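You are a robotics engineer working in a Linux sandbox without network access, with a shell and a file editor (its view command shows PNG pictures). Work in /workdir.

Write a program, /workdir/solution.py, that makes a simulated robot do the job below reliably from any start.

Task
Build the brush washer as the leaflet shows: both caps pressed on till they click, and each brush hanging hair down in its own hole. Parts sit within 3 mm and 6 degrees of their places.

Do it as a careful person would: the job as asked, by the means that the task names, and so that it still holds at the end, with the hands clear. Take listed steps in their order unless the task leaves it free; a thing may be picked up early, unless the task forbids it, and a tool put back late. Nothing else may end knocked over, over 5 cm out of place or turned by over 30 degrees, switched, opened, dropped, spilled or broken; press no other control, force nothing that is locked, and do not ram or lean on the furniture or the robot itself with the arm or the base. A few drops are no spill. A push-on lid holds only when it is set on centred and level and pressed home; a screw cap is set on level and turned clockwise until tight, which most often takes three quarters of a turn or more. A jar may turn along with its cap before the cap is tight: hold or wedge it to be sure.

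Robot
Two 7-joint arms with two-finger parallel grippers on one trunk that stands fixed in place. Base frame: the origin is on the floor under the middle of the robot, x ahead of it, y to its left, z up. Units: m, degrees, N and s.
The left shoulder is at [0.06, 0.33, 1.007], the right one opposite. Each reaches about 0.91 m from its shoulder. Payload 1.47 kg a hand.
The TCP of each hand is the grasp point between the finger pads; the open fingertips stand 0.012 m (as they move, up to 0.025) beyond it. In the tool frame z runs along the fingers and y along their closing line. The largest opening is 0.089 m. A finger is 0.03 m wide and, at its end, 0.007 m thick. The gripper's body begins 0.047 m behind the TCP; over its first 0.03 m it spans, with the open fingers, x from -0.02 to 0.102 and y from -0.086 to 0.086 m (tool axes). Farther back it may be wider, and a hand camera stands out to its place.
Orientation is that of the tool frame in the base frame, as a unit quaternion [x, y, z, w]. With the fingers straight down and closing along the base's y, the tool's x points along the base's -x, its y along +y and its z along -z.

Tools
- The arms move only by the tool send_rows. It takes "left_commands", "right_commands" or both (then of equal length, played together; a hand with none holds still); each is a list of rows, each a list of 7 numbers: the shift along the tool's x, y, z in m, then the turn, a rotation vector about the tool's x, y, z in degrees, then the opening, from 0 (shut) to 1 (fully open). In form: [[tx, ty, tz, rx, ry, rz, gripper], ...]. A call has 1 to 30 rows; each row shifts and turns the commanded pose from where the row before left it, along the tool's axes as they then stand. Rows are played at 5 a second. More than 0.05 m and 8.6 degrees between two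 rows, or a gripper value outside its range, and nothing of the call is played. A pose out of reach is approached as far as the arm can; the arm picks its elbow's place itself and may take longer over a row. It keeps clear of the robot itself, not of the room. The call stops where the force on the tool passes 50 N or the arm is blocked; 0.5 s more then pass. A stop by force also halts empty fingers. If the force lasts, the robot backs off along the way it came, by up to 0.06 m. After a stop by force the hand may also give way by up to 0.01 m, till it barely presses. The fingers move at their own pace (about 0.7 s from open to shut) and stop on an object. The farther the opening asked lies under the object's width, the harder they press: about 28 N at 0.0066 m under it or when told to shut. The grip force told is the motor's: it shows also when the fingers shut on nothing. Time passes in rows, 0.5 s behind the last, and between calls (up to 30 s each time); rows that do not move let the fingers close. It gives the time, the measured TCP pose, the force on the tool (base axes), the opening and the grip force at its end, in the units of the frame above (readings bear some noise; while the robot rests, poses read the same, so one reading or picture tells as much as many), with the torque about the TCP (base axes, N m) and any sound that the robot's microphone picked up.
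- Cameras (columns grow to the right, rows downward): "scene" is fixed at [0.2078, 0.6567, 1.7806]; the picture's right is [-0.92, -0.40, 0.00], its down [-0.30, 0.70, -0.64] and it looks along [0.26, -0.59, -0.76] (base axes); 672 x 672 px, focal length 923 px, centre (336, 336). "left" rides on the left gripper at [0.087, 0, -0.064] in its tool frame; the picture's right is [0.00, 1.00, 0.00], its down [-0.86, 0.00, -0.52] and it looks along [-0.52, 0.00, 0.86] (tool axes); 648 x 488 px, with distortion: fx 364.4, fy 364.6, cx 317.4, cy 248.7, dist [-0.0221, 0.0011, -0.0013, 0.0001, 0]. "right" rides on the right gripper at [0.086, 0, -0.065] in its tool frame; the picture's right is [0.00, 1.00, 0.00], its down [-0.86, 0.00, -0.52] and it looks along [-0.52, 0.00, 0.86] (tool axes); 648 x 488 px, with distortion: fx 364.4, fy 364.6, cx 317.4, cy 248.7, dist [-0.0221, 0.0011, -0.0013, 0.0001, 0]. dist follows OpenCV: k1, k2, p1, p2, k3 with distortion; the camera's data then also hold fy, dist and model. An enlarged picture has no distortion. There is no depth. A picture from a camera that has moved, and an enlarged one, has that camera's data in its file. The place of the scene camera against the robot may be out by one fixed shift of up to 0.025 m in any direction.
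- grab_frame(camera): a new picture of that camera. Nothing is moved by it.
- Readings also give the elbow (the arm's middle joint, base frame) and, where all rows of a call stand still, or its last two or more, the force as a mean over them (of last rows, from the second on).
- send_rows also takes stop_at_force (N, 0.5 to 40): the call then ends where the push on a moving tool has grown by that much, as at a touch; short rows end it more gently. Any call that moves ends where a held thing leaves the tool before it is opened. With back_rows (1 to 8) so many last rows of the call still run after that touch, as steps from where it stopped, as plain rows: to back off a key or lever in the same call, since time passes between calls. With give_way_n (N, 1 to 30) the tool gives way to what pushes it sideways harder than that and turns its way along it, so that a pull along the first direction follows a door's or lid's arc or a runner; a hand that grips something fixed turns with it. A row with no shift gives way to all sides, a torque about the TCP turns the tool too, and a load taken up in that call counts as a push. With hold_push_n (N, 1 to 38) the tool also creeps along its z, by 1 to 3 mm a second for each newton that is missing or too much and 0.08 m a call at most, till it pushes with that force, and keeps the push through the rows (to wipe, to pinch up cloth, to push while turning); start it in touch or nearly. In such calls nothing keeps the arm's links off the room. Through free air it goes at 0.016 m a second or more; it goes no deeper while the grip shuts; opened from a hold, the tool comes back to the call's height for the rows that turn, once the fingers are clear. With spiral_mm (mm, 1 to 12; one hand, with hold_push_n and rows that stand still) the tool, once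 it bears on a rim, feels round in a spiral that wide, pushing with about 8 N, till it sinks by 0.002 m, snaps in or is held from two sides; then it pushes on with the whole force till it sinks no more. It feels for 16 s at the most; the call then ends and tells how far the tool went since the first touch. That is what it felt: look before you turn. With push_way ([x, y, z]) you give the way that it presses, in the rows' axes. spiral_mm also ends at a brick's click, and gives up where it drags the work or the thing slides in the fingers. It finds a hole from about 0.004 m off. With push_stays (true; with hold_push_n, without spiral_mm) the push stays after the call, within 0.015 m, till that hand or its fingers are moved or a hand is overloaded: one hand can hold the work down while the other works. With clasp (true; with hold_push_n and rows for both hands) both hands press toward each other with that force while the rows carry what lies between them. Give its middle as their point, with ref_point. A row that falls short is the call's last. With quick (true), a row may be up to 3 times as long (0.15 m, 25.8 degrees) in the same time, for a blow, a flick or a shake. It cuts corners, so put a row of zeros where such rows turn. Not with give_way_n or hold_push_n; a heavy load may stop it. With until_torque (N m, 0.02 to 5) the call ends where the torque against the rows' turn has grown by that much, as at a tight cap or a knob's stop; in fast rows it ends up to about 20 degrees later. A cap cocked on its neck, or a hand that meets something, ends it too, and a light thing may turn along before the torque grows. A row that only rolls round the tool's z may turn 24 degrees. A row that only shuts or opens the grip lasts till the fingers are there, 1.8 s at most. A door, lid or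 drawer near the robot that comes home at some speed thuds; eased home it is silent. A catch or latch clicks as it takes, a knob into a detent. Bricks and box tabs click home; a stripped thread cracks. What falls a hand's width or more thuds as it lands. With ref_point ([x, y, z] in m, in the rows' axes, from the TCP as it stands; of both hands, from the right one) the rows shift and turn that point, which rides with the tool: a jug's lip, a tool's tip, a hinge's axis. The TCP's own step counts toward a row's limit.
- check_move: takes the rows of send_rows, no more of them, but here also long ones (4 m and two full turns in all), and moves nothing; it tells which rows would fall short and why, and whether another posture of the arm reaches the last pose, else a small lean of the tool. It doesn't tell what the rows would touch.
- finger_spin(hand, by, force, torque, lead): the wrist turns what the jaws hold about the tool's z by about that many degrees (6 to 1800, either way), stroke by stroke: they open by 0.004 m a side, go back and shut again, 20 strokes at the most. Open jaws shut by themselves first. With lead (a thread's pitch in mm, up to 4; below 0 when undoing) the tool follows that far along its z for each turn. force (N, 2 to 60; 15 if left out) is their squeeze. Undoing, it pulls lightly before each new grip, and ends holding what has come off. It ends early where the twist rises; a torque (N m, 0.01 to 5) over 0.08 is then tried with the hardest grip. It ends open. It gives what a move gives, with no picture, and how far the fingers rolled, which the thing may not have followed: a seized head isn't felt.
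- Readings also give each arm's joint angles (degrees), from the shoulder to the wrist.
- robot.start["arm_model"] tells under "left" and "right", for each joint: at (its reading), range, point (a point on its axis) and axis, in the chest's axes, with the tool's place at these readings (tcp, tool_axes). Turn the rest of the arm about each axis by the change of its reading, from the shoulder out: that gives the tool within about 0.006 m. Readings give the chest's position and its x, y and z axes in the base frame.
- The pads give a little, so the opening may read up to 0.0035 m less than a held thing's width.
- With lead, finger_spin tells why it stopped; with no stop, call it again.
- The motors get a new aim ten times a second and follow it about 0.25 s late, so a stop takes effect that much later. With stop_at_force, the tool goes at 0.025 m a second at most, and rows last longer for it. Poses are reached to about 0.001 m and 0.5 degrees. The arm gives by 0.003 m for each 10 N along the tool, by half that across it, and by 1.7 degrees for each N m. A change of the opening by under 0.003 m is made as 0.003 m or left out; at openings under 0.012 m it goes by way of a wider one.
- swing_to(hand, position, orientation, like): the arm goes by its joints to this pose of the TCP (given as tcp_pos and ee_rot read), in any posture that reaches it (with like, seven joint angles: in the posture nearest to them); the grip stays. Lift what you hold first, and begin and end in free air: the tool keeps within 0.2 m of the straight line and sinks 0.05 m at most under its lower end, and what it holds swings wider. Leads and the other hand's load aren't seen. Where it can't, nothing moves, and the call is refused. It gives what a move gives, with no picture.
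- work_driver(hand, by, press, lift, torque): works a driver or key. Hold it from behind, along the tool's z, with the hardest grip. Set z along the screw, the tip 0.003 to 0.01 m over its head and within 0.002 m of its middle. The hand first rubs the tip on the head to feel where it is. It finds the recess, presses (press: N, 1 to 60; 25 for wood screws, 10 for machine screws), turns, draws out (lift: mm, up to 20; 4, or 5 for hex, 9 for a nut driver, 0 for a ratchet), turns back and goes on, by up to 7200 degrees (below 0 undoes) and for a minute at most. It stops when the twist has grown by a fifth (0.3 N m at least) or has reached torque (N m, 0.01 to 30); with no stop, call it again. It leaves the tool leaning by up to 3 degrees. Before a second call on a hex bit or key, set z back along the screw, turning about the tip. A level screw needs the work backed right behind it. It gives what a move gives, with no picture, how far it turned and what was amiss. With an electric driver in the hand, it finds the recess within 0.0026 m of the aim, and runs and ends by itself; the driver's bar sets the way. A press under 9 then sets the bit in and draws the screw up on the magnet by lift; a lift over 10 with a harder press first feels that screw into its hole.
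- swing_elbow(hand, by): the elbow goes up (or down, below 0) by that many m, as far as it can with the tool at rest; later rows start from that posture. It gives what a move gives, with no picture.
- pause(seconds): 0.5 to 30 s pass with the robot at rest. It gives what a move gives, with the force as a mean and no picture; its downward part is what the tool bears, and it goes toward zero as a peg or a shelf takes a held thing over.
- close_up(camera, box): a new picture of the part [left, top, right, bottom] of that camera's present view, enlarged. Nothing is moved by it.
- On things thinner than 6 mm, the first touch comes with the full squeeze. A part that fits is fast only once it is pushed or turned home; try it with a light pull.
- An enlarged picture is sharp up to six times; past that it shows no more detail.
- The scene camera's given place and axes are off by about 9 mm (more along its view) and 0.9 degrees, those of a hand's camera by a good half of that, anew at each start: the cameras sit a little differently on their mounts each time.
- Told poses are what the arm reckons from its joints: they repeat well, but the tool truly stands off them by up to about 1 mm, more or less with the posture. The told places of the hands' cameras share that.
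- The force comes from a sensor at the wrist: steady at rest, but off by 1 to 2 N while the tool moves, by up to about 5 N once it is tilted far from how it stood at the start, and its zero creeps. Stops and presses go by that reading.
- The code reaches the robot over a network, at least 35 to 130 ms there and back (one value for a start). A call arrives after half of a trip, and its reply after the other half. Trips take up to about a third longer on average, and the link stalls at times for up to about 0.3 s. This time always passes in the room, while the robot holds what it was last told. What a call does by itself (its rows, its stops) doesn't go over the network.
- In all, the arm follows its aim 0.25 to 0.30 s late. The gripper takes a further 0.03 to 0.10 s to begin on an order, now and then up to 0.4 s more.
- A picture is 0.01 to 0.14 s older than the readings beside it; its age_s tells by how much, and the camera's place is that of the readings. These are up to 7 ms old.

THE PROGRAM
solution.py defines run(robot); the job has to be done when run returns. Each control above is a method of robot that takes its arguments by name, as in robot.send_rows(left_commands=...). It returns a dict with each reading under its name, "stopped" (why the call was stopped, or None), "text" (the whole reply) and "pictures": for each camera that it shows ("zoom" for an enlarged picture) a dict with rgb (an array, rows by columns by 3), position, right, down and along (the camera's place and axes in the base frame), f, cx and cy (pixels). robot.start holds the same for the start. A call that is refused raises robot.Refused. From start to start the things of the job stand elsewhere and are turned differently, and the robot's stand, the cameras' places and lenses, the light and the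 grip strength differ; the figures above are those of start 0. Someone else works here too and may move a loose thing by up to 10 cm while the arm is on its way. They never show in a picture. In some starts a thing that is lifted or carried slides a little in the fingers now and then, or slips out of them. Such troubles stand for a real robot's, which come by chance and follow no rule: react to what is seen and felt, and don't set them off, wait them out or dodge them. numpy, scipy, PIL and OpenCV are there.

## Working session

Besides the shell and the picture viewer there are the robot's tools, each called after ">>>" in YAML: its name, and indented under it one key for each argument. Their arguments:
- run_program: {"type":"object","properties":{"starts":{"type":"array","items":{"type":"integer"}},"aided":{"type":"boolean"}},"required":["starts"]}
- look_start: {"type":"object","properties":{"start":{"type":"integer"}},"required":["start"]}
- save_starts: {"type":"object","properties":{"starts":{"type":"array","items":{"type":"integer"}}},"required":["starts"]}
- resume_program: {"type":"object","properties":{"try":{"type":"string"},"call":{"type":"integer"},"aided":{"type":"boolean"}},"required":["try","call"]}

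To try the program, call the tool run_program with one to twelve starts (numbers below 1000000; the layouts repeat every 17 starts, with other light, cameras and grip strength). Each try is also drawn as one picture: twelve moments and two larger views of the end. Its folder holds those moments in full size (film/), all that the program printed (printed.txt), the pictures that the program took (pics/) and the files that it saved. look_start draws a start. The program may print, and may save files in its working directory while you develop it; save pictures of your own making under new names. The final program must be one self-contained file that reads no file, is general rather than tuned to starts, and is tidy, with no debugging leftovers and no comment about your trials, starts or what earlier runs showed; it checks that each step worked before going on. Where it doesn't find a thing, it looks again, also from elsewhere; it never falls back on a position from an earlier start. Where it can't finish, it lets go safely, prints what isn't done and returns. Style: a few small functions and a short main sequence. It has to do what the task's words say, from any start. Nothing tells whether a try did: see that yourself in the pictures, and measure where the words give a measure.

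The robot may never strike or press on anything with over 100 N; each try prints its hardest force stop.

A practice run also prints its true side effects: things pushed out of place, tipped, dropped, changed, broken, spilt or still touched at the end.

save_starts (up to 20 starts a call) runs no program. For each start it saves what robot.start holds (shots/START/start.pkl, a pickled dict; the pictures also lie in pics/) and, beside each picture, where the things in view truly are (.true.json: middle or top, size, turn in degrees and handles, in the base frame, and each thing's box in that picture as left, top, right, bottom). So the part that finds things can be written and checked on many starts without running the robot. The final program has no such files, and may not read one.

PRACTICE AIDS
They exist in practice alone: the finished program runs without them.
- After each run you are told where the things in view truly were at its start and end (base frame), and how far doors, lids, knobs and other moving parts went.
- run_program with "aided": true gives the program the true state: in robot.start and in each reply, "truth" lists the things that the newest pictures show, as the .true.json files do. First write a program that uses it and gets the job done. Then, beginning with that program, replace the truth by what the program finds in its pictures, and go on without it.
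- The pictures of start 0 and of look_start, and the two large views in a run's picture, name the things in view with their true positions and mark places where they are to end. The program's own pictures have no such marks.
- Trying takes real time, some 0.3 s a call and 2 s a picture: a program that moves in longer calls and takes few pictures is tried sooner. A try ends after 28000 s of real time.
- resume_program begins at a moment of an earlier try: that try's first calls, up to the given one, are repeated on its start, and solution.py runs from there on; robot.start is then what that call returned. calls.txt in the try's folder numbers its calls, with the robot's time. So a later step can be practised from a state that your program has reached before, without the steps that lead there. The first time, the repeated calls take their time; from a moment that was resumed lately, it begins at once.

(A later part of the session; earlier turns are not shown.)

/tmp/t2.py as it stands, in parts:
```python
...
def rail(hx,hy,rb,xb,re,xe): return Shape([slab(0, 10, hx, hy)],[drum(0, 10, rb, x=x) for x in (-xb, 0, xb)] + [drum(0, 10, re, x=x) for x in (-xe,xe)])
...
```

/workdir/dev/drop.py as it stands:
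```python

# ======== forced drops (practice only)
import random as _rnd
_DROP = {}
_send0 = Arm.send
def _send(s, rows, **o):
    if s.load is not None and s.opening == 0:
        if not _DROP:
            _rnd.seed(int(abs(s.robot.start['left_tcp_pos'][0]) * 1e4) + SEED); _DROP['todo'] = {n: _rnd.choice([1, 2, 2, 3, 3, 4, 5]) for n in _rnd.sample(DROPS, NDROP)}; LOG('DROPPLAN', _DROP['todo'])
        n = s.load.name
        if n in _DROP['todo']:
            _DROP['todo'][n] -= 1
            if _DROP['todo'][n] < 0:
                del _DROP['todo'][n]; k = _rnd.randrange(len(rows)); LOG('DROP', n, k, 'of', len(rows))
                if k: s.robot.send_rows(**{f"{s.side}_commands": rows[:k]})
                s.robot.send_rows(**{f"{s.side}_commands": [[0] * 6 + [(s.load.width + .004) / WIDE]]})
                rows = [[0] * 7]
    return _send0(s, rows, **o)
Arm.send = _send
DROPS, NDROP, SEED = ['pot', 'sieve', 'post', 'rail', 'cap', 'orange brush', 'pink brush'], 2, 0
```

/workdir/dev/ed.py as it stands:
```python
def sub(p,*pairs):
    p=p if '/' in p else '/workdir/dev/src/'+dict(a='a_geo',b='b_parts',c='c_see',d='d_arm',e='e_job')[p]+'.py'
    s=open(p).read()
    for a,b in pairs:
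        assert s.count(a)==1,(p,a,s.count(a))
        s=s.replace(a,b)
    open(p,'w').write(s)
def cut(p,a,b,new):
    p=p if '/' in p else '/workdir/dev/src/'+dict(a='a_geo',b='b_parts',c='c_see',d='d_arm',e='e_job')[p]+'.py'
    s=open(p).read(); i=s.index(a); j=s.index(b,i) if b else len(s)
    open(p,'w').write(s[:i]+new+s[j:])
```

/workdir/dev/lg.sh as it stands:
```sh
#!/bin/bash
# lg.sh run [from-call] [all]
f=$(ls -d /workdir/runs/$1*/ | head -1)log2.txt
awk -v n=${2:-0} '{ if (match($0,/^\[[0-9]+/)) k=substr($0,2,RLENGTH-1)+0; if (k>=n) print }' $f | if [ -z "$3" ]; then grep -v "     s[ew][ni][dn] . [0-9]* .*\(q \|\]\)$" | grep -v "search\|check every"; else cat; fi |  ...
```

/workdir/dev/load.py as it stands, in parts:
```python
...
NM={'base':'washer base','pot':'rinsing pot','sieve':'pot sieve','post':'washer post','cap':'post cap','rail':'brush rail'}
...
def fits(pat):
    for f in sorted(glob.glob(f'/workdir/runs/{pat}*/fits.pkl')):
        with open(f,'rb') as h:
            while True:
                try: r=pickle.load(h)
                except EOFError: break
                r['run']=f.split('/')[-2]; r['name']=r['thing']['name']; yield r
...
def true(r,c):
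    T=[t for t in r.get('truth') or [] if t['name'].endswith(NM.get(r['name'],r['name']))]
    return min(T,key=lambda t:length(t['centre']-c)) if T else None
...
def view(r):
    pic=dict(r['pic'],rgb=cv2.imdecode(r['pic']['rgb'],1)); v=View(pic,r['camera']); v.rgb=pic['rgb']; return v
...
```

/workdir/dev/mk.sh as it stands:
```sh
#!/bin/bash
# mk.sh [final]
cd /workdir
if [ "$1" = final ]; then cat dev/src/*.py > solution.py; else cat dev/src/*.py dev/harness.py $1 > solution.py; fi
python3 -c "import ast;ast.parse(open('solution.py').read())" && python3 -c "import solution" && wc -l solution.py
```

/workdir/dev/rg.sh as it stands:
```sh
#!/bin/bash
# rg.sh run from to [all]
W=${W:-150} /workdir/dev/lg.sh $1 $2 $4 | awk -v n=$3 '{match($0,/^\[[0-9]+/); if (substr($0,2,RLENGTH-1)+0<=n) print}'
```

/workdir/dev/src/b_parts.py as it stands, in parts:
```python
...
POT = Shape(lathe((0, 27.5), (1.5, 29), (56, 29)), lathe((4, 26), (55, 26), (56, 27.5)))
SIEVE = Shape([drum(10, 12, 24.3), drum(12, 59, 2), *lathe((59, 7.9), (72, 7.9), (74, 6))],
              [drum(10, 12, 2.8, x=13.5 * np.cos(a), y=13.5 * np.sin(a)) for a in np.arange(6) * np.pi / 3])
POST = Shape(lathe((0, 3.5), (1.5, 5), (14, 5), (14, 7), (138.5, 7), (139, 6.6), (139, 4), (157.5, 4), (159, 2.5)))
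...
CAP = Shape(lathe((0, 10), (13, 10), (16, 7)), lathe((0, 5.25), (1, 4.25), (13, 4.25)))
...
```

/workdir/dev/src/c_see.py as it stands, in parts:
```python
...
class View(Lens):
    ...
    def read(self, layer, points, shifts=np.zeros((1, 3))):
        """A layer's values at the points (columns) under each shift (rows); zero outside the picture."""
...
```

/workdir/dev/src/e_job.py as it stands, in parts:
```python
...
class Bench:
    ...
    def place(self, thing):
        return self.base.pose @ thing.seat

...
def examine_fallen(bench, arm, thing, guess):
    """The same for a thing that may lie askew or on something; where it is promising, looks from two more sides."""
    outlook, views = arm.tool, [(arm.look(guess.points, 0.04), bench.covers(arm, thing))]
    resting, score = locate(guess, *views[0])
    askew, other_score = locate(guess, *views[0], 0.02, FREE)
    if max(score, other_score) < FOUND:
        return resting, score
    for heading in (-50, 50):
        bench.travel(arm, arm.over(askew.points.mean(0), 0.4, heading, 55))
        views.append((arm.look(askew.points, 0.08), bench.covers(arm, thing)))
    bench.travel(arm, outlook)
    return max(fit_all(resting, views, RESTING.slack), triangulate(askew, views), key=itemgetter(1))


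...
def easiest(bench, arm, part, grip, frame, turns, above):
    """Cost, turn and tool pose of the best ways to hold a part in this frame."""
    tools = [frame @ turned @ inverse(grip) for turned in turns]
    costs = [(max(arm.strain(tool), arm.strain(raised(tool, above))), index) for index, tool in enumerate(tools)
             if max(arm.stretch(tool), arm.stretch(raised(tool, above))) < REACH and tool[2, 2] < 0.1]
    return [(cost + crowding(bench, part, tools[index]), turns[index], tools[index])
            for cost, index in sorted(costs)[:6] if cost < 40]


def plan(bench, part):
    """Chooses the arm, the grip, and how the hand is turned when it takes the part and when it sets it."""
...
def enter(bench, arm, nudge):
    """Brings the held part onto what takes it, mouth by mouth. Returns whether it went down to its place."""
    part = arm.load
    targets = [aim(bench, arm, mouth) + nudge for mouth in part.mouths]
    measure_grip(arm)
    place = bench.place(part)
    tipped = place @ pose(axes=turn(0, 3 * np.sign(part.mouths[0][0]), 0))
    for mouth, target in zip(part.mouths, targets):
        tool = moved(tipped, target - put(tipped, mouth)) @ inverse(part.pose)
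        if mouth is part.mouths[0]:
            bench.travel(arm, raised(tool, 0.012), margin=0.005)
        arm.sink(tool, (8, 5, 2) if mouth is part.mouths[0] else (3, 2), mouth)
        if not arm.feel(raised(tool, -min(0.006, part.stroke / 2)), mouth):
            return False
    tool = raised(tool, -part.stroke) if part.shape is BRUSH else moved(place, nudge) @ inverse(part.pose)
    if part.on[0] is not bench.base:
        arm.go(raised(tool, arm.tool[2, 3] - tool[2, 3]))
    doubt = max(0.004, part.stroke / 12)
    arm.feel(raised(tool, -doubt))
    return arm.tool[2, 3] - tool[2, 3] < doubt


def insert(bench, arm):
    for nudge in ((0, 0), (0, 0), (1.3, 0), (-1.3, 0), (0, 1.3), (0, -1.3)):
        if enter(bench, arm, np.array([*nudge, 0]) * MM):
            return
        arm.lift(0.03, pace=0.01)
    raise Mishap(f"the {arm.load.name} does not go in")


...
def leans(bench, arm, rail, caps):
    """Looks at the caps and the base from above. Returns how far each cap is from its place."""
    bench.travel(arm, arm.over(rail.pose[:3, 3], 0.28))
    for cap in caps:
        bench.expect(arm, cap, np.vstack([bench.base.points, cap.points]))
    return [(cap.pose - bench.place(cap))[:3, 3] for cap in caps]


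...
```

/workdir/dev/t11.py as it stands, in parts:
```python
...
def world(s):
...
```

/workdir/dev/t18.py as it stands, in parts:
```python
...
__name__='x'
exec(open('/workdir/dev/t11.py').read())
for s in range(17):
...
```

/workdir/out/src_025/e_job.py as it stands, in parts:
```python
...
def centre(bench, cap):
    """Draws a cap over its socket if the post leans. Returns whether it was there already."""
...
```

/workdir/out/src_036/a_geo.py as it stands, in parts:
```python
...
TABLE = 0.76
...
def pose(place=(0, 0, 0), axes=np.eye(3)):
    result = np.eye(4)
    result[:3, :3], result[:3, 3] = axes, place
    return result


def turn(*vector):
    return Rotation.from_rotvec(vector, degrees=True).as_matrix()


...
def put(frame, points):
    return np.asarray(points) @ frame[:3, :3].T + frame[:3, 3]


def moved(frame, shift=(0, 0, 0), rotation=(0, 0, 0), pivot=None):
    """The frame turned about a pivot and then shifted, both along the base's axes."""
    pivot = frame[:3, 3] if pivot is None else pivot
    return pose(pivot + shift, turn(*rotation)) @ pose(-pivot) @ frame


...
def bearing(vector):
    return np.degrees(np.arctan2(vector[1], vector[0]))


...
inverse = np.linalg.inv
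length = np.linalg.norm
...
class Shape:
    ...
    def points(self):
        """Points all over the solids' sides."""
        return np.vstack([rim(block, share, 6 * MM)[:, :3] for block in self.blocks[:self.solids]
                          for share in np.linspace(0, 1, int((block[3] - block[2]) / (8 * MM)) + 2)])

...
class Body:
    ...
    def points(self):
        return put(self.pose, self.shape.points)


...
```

View /workdir/out/a.png

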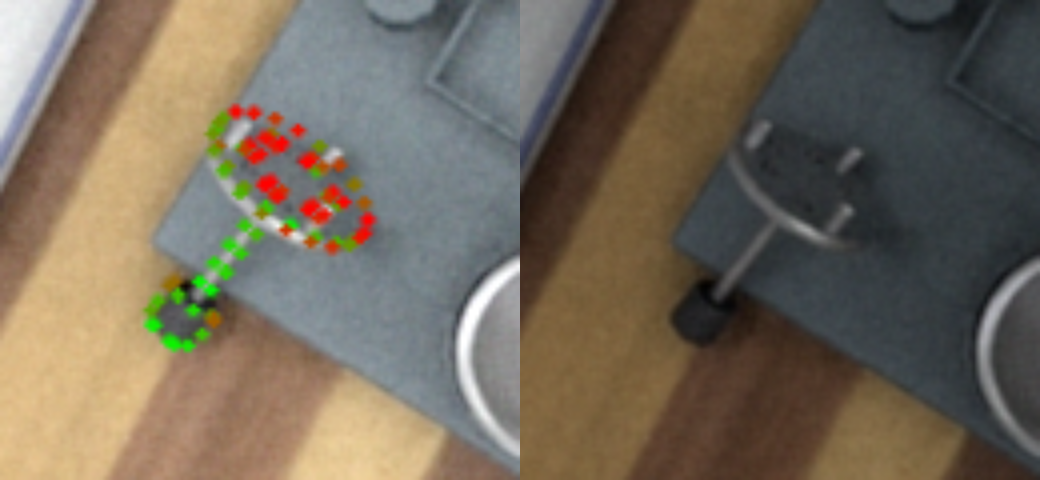

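```bash
cd /workdir && for n in 12 24; do sed -i "s/for _ in range([0-9a-z. ]* if len(shifts) else 0)/for _ in range($n if len(shifts) else 0)/" dev/src/c_see.py; (cd dev; python3 t17.py 037_start142 173 238 1 0 | head -7; python3 t17.py 037_start139 175 240 1 1 | head -7); done; grep -n "if len(shifts) else" dev/src/c_see.py
```

```text
6.8794169425964355
0 [865.2 -33.1 780.8] -0.44 0.44
1 [666.3  -6.6 782.4] -0.07 0.36
2 [869.6 -14.5 780.8] -0.44 0.33
3 [853.2  60.3 797. ] 1.0 0.3
4 [780.8 -95.2 788.8] -0.26 0.29
5 [ 780.  -136.7  788.8] -0.26 0.31
7.201649188995361
0 [ 830.7 -165.2  770.4] -0.07 0.43
1 [ 674.2 -222.9  792.8] -0.44 0.4
2 [ 673.5 -222.5  788.8] -0.26 0.42
3 [ 674.7 -227.2  782.4] -0.07 0.42
4 [ 687.  -224.2  788.8] -0.26 0.33
5 [714.7 -20.2 788.8] -0.26 0.36
10.402669191360474
0 [865.2 -33.1 780.8] -0.44 0.44
1 [786.5 129.  776.8] -0.26 0.44
2 [666.3  -6.6 782.4] -0.07 0.36
3 [780.9 -61.1 788.8] -0.26 0.33
4 [860.5  10.6 770.4] -0.07 0.34
5 [869.6 -14.5 780.8] -0.44 0.33
10.658350229263306
0 [ 704.9 -162.3  788.8] -0.26 0.47
1 [ 830.7 -165.2  770.4] -0.07 0.43
2 [ 674.2 -222.9  792.8] -0.44 0.4
3 [ 673.5 -222.5  788.8] -0.26 0.42
4 [ 674.7 -227.2  782.4] -0.07 0.42
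5 [ 687.  -224.2  788.8] -0.26 0.33
224:        for _ in range(24 if len(shifts) else 0):
```

```bash
cd /workdir && sed -i "s/for _ in range(24 if len(shifts) else 0)/for _ in range(8 if len(shifts) else 0)/" dev/src/c_see.py && sed -i 's/arm.over(askew.points.mean(0), 0.4, heading, 55)/arm.over(askew.points.mean(0), 0.43, heading, 55)/' dev/src/e_job.py && cd dev && cat > t22.py <<'E'
"""true displacements of parts that were moved by someone else"""
from load import *
n=0
for d in sorted(glob.glob('/workdir/runs/0[23][0-9]_start*/')):
    run=d.split('/')[-2]
    if run[:3] not in ('022','023','024','025','036','037'): continue
    n+=1; L=open(d+'log2.txt').read()
    M=re.findall(r'\[(\d+) \d+s\] MISHAP the (.*) is not where',L)
    if not M: continue
    F=list(fits(run))
    for k,name in M[:2]:
        a=[r for r in F if r['name']==name and r['n']<int(k) and r['score']>.4]; b=[r for r in F if r['n']==int(k)]
        if not a or not b or not b[0]['truth']: continue
        b=b[0]; c=centre(name,b['thing']['pose']); t0=min((true(r,c) for r in a if true(r,c)),key=lambda t:length(t['centre']-c))
        T=[t for t in b['truth'] if t['name'].endswith(NM.get(name,name))]
        print(run,name,k,[((np.array(t['centre'])-t0['centre'])*1e3).round().astype(int).tolist()+[t['yaw']-t0['yaw']] for t in T])
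print(n)
E
python3 t22.py 2>&1 | tail -40
```

```text
025_start112 post 220 [[152, 450, 65, -103.0], [0, 0, 0, 0.0]]
025_start112 post 338 [[152, 450, 65, -103.0], [0, 0, 0, 0.0]]
025_start113 pot 111 [[50, -28, 0, 0.0]]
025_start114 cap 324 [[-47, 53, 0, -1.0], [-44, -285, 159, -9.0]]
025_start115 pot 97 [[52, -18, 0, -42.0]]
025_start117 sieve 150 [[-24, -54, 0, 0.0]]
025_start121 sieve 157 [[75, -16, 0, 1.0]]
036_start124 teal brush 662 [[60, 81, -134, -1.0]]
036_start129 pot 143 [[43, -6, 0, -1.0]]
037_start135 cap 462 [[-1, 417, -2, 72.0], [0, 0, 0, 0.0]]
037_start136 cap 375 [[-41, 72, 0, -4.0], [9, -287, 159, -24.0]]
037_start143 orange brush 454 [[0, -19, 0, 180.0]]
48
```

```bash
cd /workdir && W=175 dev/rg.sh 036_start124 624 690 all | grep -v "see base\|VANT" | sed 's/ q \[.*\]//' | head -64
```

```text
[624 931s] send r 1 [654.5 -85.9 952.8] F [0.0, 0.5, 0.8] w 30.3 0 q 
[625 932s] send r 3 [ 653.5 -86.3 1027.2] F [-0.3, 0.6, 0.5] w 30.3 0 q 
[626 934s] send r 1 [ 654. -86.1 1027.9] F [0.0, 0.5, 0.7] w 88.8 0 q 
[628 935s] see orange brush 0.50 at [669.1 -83.8 813. ] moved [-1.6 1. 0. ] [-0. -0. 2.9] err [-0.9 -0.8 0. ] tilt 1
[629 939s] send r 13 [ 420.1 -450.1 1100. ] F [-0.2, 0.2, 1.0] w 88.8 0
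[630 940s] send r 1 [ 420.5 -450.2 1100.2] F [-0.2, 0.4, 0.9] w 88.8 0 q 
[630 940s] ===== teal brush
[631 940s] check every row is in reach
[631 940s] PLAN teal brush right grip [0] head 269 roll 0.00 ext 0.564 crowd 3.2; head -3 roll 0.00 ext 0.379 crowd 0.3; 1.1s
[632 945s] send r 14 [ 638.3 -468.4 1099.8] F [-0.2, 0.2, 0.8] w 30.0 0
[633 954s] send r 6 [ 664.3 -475. 892.9] F [-0.3, 0.0, 0.5] w 30.0 0 q 
[635 955s] see teal brush 0.66 at [ 667.4 -338. 778. ] moved [-0.4 -1.2 -0. ] [ 0. -0. 0.] err [ 0.7 -2. -0. ] tilt 90
[636 959s] send r 3 [ 664.8 -476.1 823.2] F [0.2, -0.4, 0.4] w 30.0 0 q 
[638 960s] see teal brush 0.61 at [ 667.5 -338. 778. ] moved [0.1 0. 0. ] [ 0. -0. 0.] err [ 0.8 -1.9 -0. ] tilt 90
[639 961s] send r 1 [ 665.3 -476.4 817.5] F [-0.1, -0.2, 0.1] w 30.0 0 q 
[640 962s] send r 1 [ 664.4 -475.5 811.5] F [0.0, -0.3, 0.2] w 30.0 0 q 
[641 964s] send r 4 [ 664.6 -476. 793.3] F [0.2, -0.3, -0.1] w 30.0 0 q 
[642 964s] send r 1 [ 664.8 -476. 793.4] F [0.2, -0.2, 0.2] w 12.0 28 q 
[643 966s] send r 2 [ 664.2 -476.5 813.5] F [0.0, -0.1, -0.2] w 12.0 28 q 
[644 971s] send r 22 [ 602.6 -210.6 1086.2] F [0.1, 0.1, 0.8] w 12.0 28
[645 972s] send r 1 [ 601.4 -212.2 1086.2] F [0.1, 0.5, 0.7] w 12.0 28 q 
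[647 973s] see rail 0.47 at [ 674.8 -131.3 913. ] moved [-1.7 0.5 0. ] [ 0. -0. 0.2] err [-0.2 -0.3 0. ] tilt 1
[649 974s] held teal brush 0.55 at [-128.2 -0.3 50.3] moved [ 1. 0.1 -0.8] [-0.1 0.3 -0.2] err [-0.3 0.2 2.2] tilt 0
[650 977s] send r 4 [ 660.7 -130.3 1086.2] F [0.0, 0.7, 0.3] w 12.0 28 q 
[651 978s] send r 1 [ 660.7 -131. 1072.1] F [0.1, 0.5, 0.9] w 12.0 28 q 
[652 978s] send r 1 [ 659.5 -130.5 1067.5] F [0.1, 0.5, 1.0] w 12.0 28 q 
[653 979s] send r 1 [ 660.7 -131.3 1065.7] F [-0.1, 0.7, 0.5] w 12.0 28 q 
[654 980s] send r 1 [ 660.4 -131.2 1061.5] F [-0.1, 0.4, 1.0] w 12.0 28 q 
[655 981s] send r 2 [ 660.4 -129.5 1053.8] F [0.0, 0.5, 0.7] w 12.0 28 q 
[656 982s] send r 1 [ 661.1 -131.4 1054.5] F [-0.1, 0.6, 1.0] w 12.0 28 q 
[657 987s] send r 23 [ 663.2 -130.8 952.9] F [-0.2, 0.6, 1.7] w 12.0 28 stopped in row 23 (right hand): 
[658 988s] send r 1 [ 662.6 -131.8 952.4] F [-0.1, 0.8, 1.0] w 30.3 0 q 
[659 990s] send r 3 [ 662. -130.8 1027.4] F [0.0, 0.2, 0.9] w 30.3 0 q 
[660 991s] send r 1 [ 662.2 -130.8 1027.4] F [-0.1, 0.5, 1.0] w 88.8 0 q 
[662 992s] see teal brush 0.26 at [ 675.2 -132.4 813. ] moved [-1.4 -0.6 0. ] [ 0. -0. 2.3] err [-0.8 -0.4 0. ] tilt 1
[662 992s] MISHAP the teal brush is not where it should be
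[663 994s] send r 1 [ 662.2 -130.8 1027.4] F [-0.1, 0.4, 0.7] w 88.8 0 q 
[664 995s] send r 1 [ 662.2 -130.8 1027.4] F [-0.1, 0.4, 0.9] w 88.8 0 q 
[665 996s] send r 1 [ 662.2 -130.8 1027.4] F [0.0, 0.4, 0.9] w 88.8 0 q 
[666 999s] send r 13 [ 418.6 -449.7 1099.4] F [-0.2, 0.1, 0.5] w 88.8 0
[667 1000s] send r 1 [ 421.6 -450.3 1100.6] F [-0.1, 0.0, 0.7] w 88.8 0 q 
[668 1003s] send r 9 [ 554.4 -172.2 1100.2] F [-0.1, 0.0, 0.6] w 88.8 0
[669 1005s] send r 1 [ 554.2 -170. 1096.2] F [0.1, 0.1, 0.5] w 88.8 0 q 
[671 1006s] see teal brush 0.48 at [ 676. -132.6 813. ] moved [-1. -0.8 0. ] [-0. -0. -3.1] err [-0. -0.6 0. ] tilt 1
[672 1009s] send r 9 [ 418.7 -449.2 1100. ] F [-0.5, 0.1, 0.7] w 88.8 0
[673 1010s] send r 1 [ 420.4 -449.9 1100.4] F [0.2, 0.1, 0.8] w 88.8 0 q 
[673 1010s] ===== pink brush
[674 1010s] check every row is in reach
[674 1010s] PLAN pink brush right grip [1] head 269 roll 0.00 ext 0.474 crowd 2.4; head -3 roll 0.00 ext 0.365 crowd 0.3; 1.3s
[675 1015s] send r 14 [ 577.2 -472.4 1101.2] F [0.4, -0.2, 0.2] w 29.7 0
[676 1024s] send r 6 [ 575.9 -472.4 898.9] F [0.2, -0.2, 0.2] w 29.7 0 q 
[678 1025s] see pink brush 0.62 at [ 579.6 -335.9 778. ] moved [-0.5 -1.1 0. ] [ 0. -0. 0.2] err [ 1. -0.9 0. ] tilt 90
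[679 1029s] send r 3 [ 577.4 -474.3 828.5] F [0.0, -0.1, 0.3] w 29.7 0 q 
[681 1030s] see pink brush 0.58 at [ 579.7 -336.1 778. ] moved [ 0.2 -0.2 0. ] [ 0. -0. -0.1] err [ 1. -1.1 0. ] tilt 90
[682 1031s] send r 1 [ 576.4 -473.8 822.1] F [0.0, 0.0, 0.1] w 29.7 0 q 
[683 1032s] send r 1 [ 576.8 -473.7 817. ] F [-0.2, -0.1, 0.5] w 29.7 0 q 
[684 1034s] send r 4 [ 577.6 -473.3 799.2] F [0.2, -0.2, 0.5] w 29.7 0 q 
[685 1035s] send r 1 [ 577.6 -473.3 799.1] F [-0.1, -0.3, 0.4] w 12.0 28 q 
[686 1036s] send r 2 [ 577.5 -473.4 819.2] F [0.3, 0.1, -0.3] w 12.0 28 q 
[687 1042s] send r 22 [ 581.1 -258.4 1084. ] F [0.2, 0.6, 0.4] w 12.0 28
[688 1042s] send r 1 [ 581.5 -258.7 1085.1] F [0.0, 0.5, 0.8] w 12.0 27 q 
[690 1044s] see rail 0.58 at [ 674.2 -131.8 913. ] moved [-2.1 -0.6 0. ] [-0. -0. 0.1] err [0.2 0.2 0. ] tilt 1
```

```bash
cd /workdir/dev && cat > t23.py <<'E'
"""scores of correct sightings, lower tail"""
from load import *
import collections
D=collections.defaultdict(list)
for pat in sys.argv[1:]:
  for r in fits(pat):
    if r['play'] or not r['truth']: continue
    n=r['name'].split()[-1]
    if n=='tray': continue
    g=centre(r['name'],r['thing']['pose']); t=true(r,g)
    if t is None or length(g-t['centre'])>.006: continue
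    e=length((centre(r['name'],r['found'])-t['centre'])[:2])*1e3
    D[n,'built' if r['built'] else 'loose'].append((r['score'],e,r['run'][-3:],r['n']))
for k,v in sorted(D.items()):
    v.sort(); E=sorted(v,key=lambda x:-x[1])
    print(k,len(v),' '.join(f'{s:.2f}({a}:{b})' for s,e,a,b in v[:5]),f'p10 {v[len(v)//10][0]:.2f} med {v[len(v)//2][0]:.2f} | worst',' '.join(f'{e:.1f}({a}:{b})' for s,e,a,b in E[:3]))
E
python3 t23.py 036 037
```

```text
('base', 'loose') 626 0.00(133:509) 0.00(134:463) 0.00(134:497) 0.00(124:628) 0.00(121:450) p10 0.40 med 0.58 | worst 16.6(126:515) 16.0(121:519) 15.6(140:475)
('brush', 'built') 97 0.26(124:662) 0.43(140:440) 0.45(136:622) 0.47(125:504) 0.47(132:455) p10 0.49 med 0.55 | worst 2.1(126:515) 2.1(138:608) 2.0(138:701)
('brush', 'loose') 196 0.38(143:755) 0.39(143:888) 0.39(143:632) 0.39(143:489) 0.41(143:1021) p10 0.54 med 0.62 | worst 4.9(143:716) 4.6(143:982) 4.5(143:593)
('cap', 'built') 170 0.56(130:349) 0.60(126:403) 0.60(127:562) 0.61(124:756) 0.61(126:396) p10 0.67 med 0.76 | worst 2.2(138:670) 2.1(129:651) 2.0(138:685)
('cap', 'loose') 123 0.16(135:398) 0.21(135:551) 0.23(135:462) 0.26(135:569) 0.27(135:515) p10 0.66 med 0.83 | worst 3.1(135:551) 2.4(135:473) 2.3(143:352)
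('post', 'built') 108 0.43(127:281) 0.45(130:287) 0.47(128:287) 0.48(130:291) 0.48(124:472) p10 0.49 med 0.60 | worst 2.4(138:507) 2.4(138:397) 1.8(143:413)
('post', 'loose') 140 0.28(126:50) 0.29(126:60) 0.30(138:301) 0.40(138:298) 0.41(135:44) p10 0.58 med 0.70 | worst 5.4(126:50) 5.4(126:60) 2.5(138:301)
('pot', 'built') 60 0.56(126:170) 0.58(130:166) 0.58(134:574) 0.59(139:192) 0.60(129:219) p10 0.62 med 0.68 | worst 2.1(139:192) 1.9(134:574) 1.8(132:196)
('pot', 'loose') 76 0.07(129:168) 0.40(124:212) 0.44(129:196) 0.45(124:209) 0.46(126:147) p10 0.49 med 0.60 | worst 12.0(129:168) 2.3(143:128) 2.1(142:148)
('rail', 'built') 66 0.47(124:647) 0.55(129:522) 0.56(130:466) 0.58(124:690) 0.60(132:474) p10 0.62 med 0.74 | worst 2.4(138:559) 2.0(138:627) 1.9(121:435)
('rail', 'loose') 63 0.38(143:311) 0.44(143:308) 0.50(133:268) 0.59(133:265) 0.62(143:262) p10 0.63 med 0.73 | worst 2.0(129:109) 1.9(139:100) 1.8(124:92)
('sieve', 'built') 35 0.52(127:554) 0.53(129:254) 0.55(126:204) 0.55(130:201) 0.56(140:189) p10 0.55 med 0.65 | worst 2.0(134:578) 1.8(129:643) 1.6(138:187)
('sieve', 'loose') 66 0.45(139:180) 0.45(139:183) 0.51(126:180) 0.52(132:187) 0.54(134:193) p10 0.55 med 0.69 | worst 2.7(139:183) 2.6(139:180) 1.9(143:161)
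```

```bash
cd /workdir/dev && cat > t24.py <<'E'
from load import *
A=[]
for pat in sys.argv[1:]:
  F=list(fits(pat))
  for r,nx in zip(F,F[1:]):
    if r['name']!='base' or r['play'] or not r['truth'] or r['score']<.28: continue
    t=true(r,r['found'][:3,3]); e=length((r['found'][:2,3]-t['centre'][:2]))*1e3
    A.append((e,r['score'],r['run'][-3:],r['n'],nx['name'] if nx['n']==r['n'] else '-',r['pic']['f']))
A.sort(reverse=True)
for a in A[:14]: print('%.1f %.2f %s %d %s f%.0f'%a)
import collections
D=collections.defaultdict(list)
for a in A: D[a[4].split()[-1]].append(a[0])
for k,v in D.items(): print(k,len(v),np.percentile(v,[50,90,100]))
E
python3 t24.py 036 037; grep -h LEAN /workdir/runs/037*/log2.txt | cut -c1-100
```

```text
3.7 0.50 130 522 cap f1354
3.5 0.49 128 305 rail f369
3.5 0.59 131 563 cap f1811
3.3 0.43 129 655 orange brush f1362
3.2 0.39 140 297 rail f410
3.1 0.52 138 627 rail f1344
3.0 0.42 136 204 sieve f1255
2.9 0.76 130 515 pink brush f974
2.9 0.49 140 425 rail f1162
2.8 0.37 121 205 sieve f1211
2.8 0.42 130 481 teal brush f1007
2.6 0.59 125 294 rail f417
2.5 0.49 138 608 teal brush f1037
2.4 0.50 137 547 pink brush f952
cap 170 [0.8 1.6 3.7]
rail 66 [1.1 2.3 3.5]
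brush 72 [1.1 2.  3.3]
sieve 34 [1.1 2.  3. ]
pot 60 [1.  1.4 2.2]
- 83 [0.9 1.5 1.8]
post 113 [0.8 1.2 1.8]
[700 1068s] LEAN left [-3.2  0.8] [-2.7  1.8] | [-2.5  1.9] [-2.3  1.9] |
[719 1093s] LEAN left [-0.6 -1.1] [ 0.3 -0.2] | [-1.   0.6] [-0.3  0.9] |
[556 832s] LEAN left [-2.2 -1.5] [-1.7 -0.8] | [-0.6  0.3] [-0.1 -0.3] |
[575 857s] LEAN left [-0.2 -0.7] [0.3 0.2] | [-1.6  1.2] [-1.1  0.7] |
[594 883s] LEAN left [-0.5 -0.4] [-0.7  0.2] | [-0.6  0.7] [-0.1  0.7] |
[651 1005s] LEAN left [1.7 1.8] [2.2 1.1] | [0.5 1.9] [-0.   1.6] |
[670 1030s] LEAN left [-0.4 -0.5] [0.2 0.1] | [-0.4  0.3] [-0.  -0.4] |
[560 872s] LEAN right [-2.9 -0.1] [-2.7  0.2] | [-2.5 -0.3] [-2.3  0.3] |
[579 899s] LEAN right [-0.4 -0.6] [0.3 0.2] | [-0.5  0.2] [-0.3  0.3] |
```

```bash
cd /workdir/dev && cat > t25.py <<'E'
"""plan feasibility for moved parts"""
__name__='x'
exec(open('/workdir/dev/t11.py').read())
rng=np.random.default_rng(int(sys.argv[1])); n=bad=0
for s in range(int(sys.argv[1]),17,2):
    bench=world(s); rail=bench.parts[4]; pot=bench.parts[0]
    if any(p.pose is None for p in bench.parts): continue
    bench.trays[1].pose=pose((*put(rail.pose,(0,-.065,0))[:2],TABLE),turn(0,0,bearing(rail.pose[:,0])))
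    bench.trays[0].pose=tr=pose((*put(pot.pose,(.061,.041,0))[:2],TABLE),turn(0,0,bearing(pot.pose[:,0])))
    for part in bench.parts:
        if part.shape in (POT,SIEVE,CAP):
            P=part.pose; r=part.shape.points[:,0].max()
            for k in range(4):
                while True:
                    d=rng.uniform(-.1,.1,2); part.pose=moved(P,(*d,0)); c=put(inverse(tr),part.pose[:3,3])[:2]
                    rim=min((.1166,.0966)-abs(c))-r; O=[t for t in bench.parts if t is not part]
                    oth=min(length((t.pose-part.pose)[:2,3])-r-(.014 if t.shape is POST else t.shape.points[:,0].max()) for t in O)
                    if .03<length(d)<.1 and rim>.002 and oth>.005: break
                n+=1
                try: plan(bench,part)
                except Mishap: bad+=1; print(s,part.name,(c*1e3).round(),f'rim {rim*1e3:.0f} other {oth*1e3:.0f}',flush=True)
            part.pose=P
        part.built,part.pose=True,bench.place(part)
print(bad,'of',n)
E
(timeout 570 python3 t25.py 0 > ../out/t25a.txt 2>&1 &  timeout 570 python3 t25.py 1 > ../out/t25b.txt 2>&1; wait); cat ../out/t25a.txt ../out/t25b.txt
```

```text
Traceback (most recent call last):
  File "/workdir/dev/t25.py", line 17, in <module>
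    oth=min(length((t.pose-part.pose)[:2,3])-r-(.014 if t.shape is POST else t.shape.points[:,0].max()) for t in O)
  File "/workdir/dev/t25.py", line 17, in <genexpr>
    oth=min(length((t.pose-part.pose)[:2,3])-r-(.014 if t.shape is POST else t.shape.points[:,0].max()) for t in O)
                                                                             ^^^^^^^^^^^^^^
  File "/workdir/dev/src/a_geo.py", line 147, in points
    return np.vstack([rim(block, share, 6 * MM)[:, :3] for block in self.blocks[:self.solids]
                      ~~~^^^^^^^^^^^^^^^^^^^^^^
TypeError: 'numpy.float64' object is not callable
Traceback (most recent call last):
  File "/workdir/dev/t25.py", line 17, in <module>
    oth=min(length((t.pose-part.pose)[:2,3])-r-(.014 if t.shape is POST else t.shape.points[:,0].max()) for t in O)
  File "/workdir/dev/t25.py", line 17, in <genexpr>
    oth=min(length((t.pose-part.pose)[:2,3])-r-(.014 if t.shape is POST else t.shape.points[:,0].max()) for t in O)
                                                                             ^^^^^^^^^^^^^^
  File "/workdir/dev/src/a_geo.py", line 147, in points
    return np.vstack([rim(block, share, 6 * MM)[:, :3] for block in self.blocks[:self.solids]
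                      ~~~^^^^^^^^^^^^^^^^^^^^^^
TypeError: 'numpy.float64' object is not callable
```

```bash
cd /workdir/dev && sed -i 's/rim=min/edge=min/; s/and rim>/and edge>/; s/{rim\*1e3/{edge*1e3/' t25.py && (timeout 570 python3 t25.py 0 > ../out/t25a.txt 2>&1 &  timeout 570 python3 t25.py 1 > ../out/t25b.txt 2>&1; wait); cat ../out/t25a.txt ../out/t25b.txt
```

```text
2 pot [-36.  -5.] rim 52 other 19
1 of 144
0 of 128
```

```bash
cd /workdir && cat > /tmp/e4.py <<'E'
import sys; sys.path.insert(0,'/workdir/dev')
from ed import *
sub('e',('sorted(costs)[:6] if','sorted(costs)[:12 if part.mishaps else 6] if'),('doubt = max(0.004, part.stroke / 12)','doubt = max(0.004, part.stroke / 4)'))
E
python3 /tmp/e4.py; sed -i "s/'pink brush'\], 2, 0/'pink brush', 'teal brush'], 2, 1/; s/_rnd.choice(\[1, 2, 2, 3, 3, 4, 5\])/_rnd.choice([1, 1, 1, 2, 2, 3, 3, 4])/" dev/drop.py; dev/mk.sh dev/drop.py; grep -h "PLAN rail" runs/037_start140/log2.txt runs/036_*/log2.txt | cut -c1-150
```

```text
1301 solution.py
[259 365s] PLAN rail right grip [2] head 270 roll -0.10 ext 0.610 crowd 3.2; head 88 roll 0.00 ext 0.619 crowd 0.0; 1.2s
[275 366s] PLAN rail right grip [2] head 90 roll 0.00 ext 0.605 crowd 3.0; head 94 roll 0.00 ext 0.614 crowd 0.0; 1.5s
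[452 654s] PLAN rail right grip [0] head 89 roll 0.00 ext 0.594 crowd 3.5; head 97 roll -0.00 ext 0.588 crowd 0.0; 2.0s
[256 342s] PLAN rail right grip [2] head 93 roll 0.10 ext 0.622 crowd 2.7; head 86 roll 0.00 ext 0.632 crowd 0.0; 1.0s
[274 367s] PLAN rail right grip [0] head 89 roll 0.00 ext 0.528 crowd 3.5; head 92 roll 0.00 ext 0.595 crowd 0.0; 2.2s
[261 371s] PLAN rail right grip [0] head 89 roll 0.00 ext 0.596 crowd 3.5; head 88 roll -0.00 ext 0.596 crowd 0.0; 1.5s
[267 352s] PLAN rail right grip [3] head 96 roll 0.10 ext 0.628 crowd 2.8; head 91 roll -0.00 ext 0.635 crowd 0.0; 0.9s
[324 458s] PLAN rail right grip [0] head 90 roll 0.00 ext 0.543 crowd 3.5; head 85 roll 0.00 ext 0.534 crowd 0.0; 2.0s
[271 357s] PLAN rail left grip [1] head -87 roll -0.00 ext 0.603 crowd 3.5; head -90 roll 0.00 ext 0.439 crowd 0.0; 2.5s
[259 338s] PLAN rail right grip [0] head 85 roll 0.00 ext 0.597 crowd 3.5; head 91 roll 0.00 ext 0.566 crowd 0.0; 1.7s
[281 368s] PLAN rail right grip [0] head 94 roll 0.00 ext 0.477 crowd 3.5; head 83 roll 0.00 ext 0.495 crowd 0.0; 2.0s
[261 360s] PLAN rail right grip [0] head 92 roll -0.00 ext 0.533 crowd 3.5; head 82 roll -0.00 ext 0.568 crowd 0.0; 1.6s
[287 365s] PLAN rail right grip [2] head 90 roll 0.00 ext 0.588 crowd 3.0; head 96 roll -0.00 ext 0.613 crowd 0.0; 1.6s
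```

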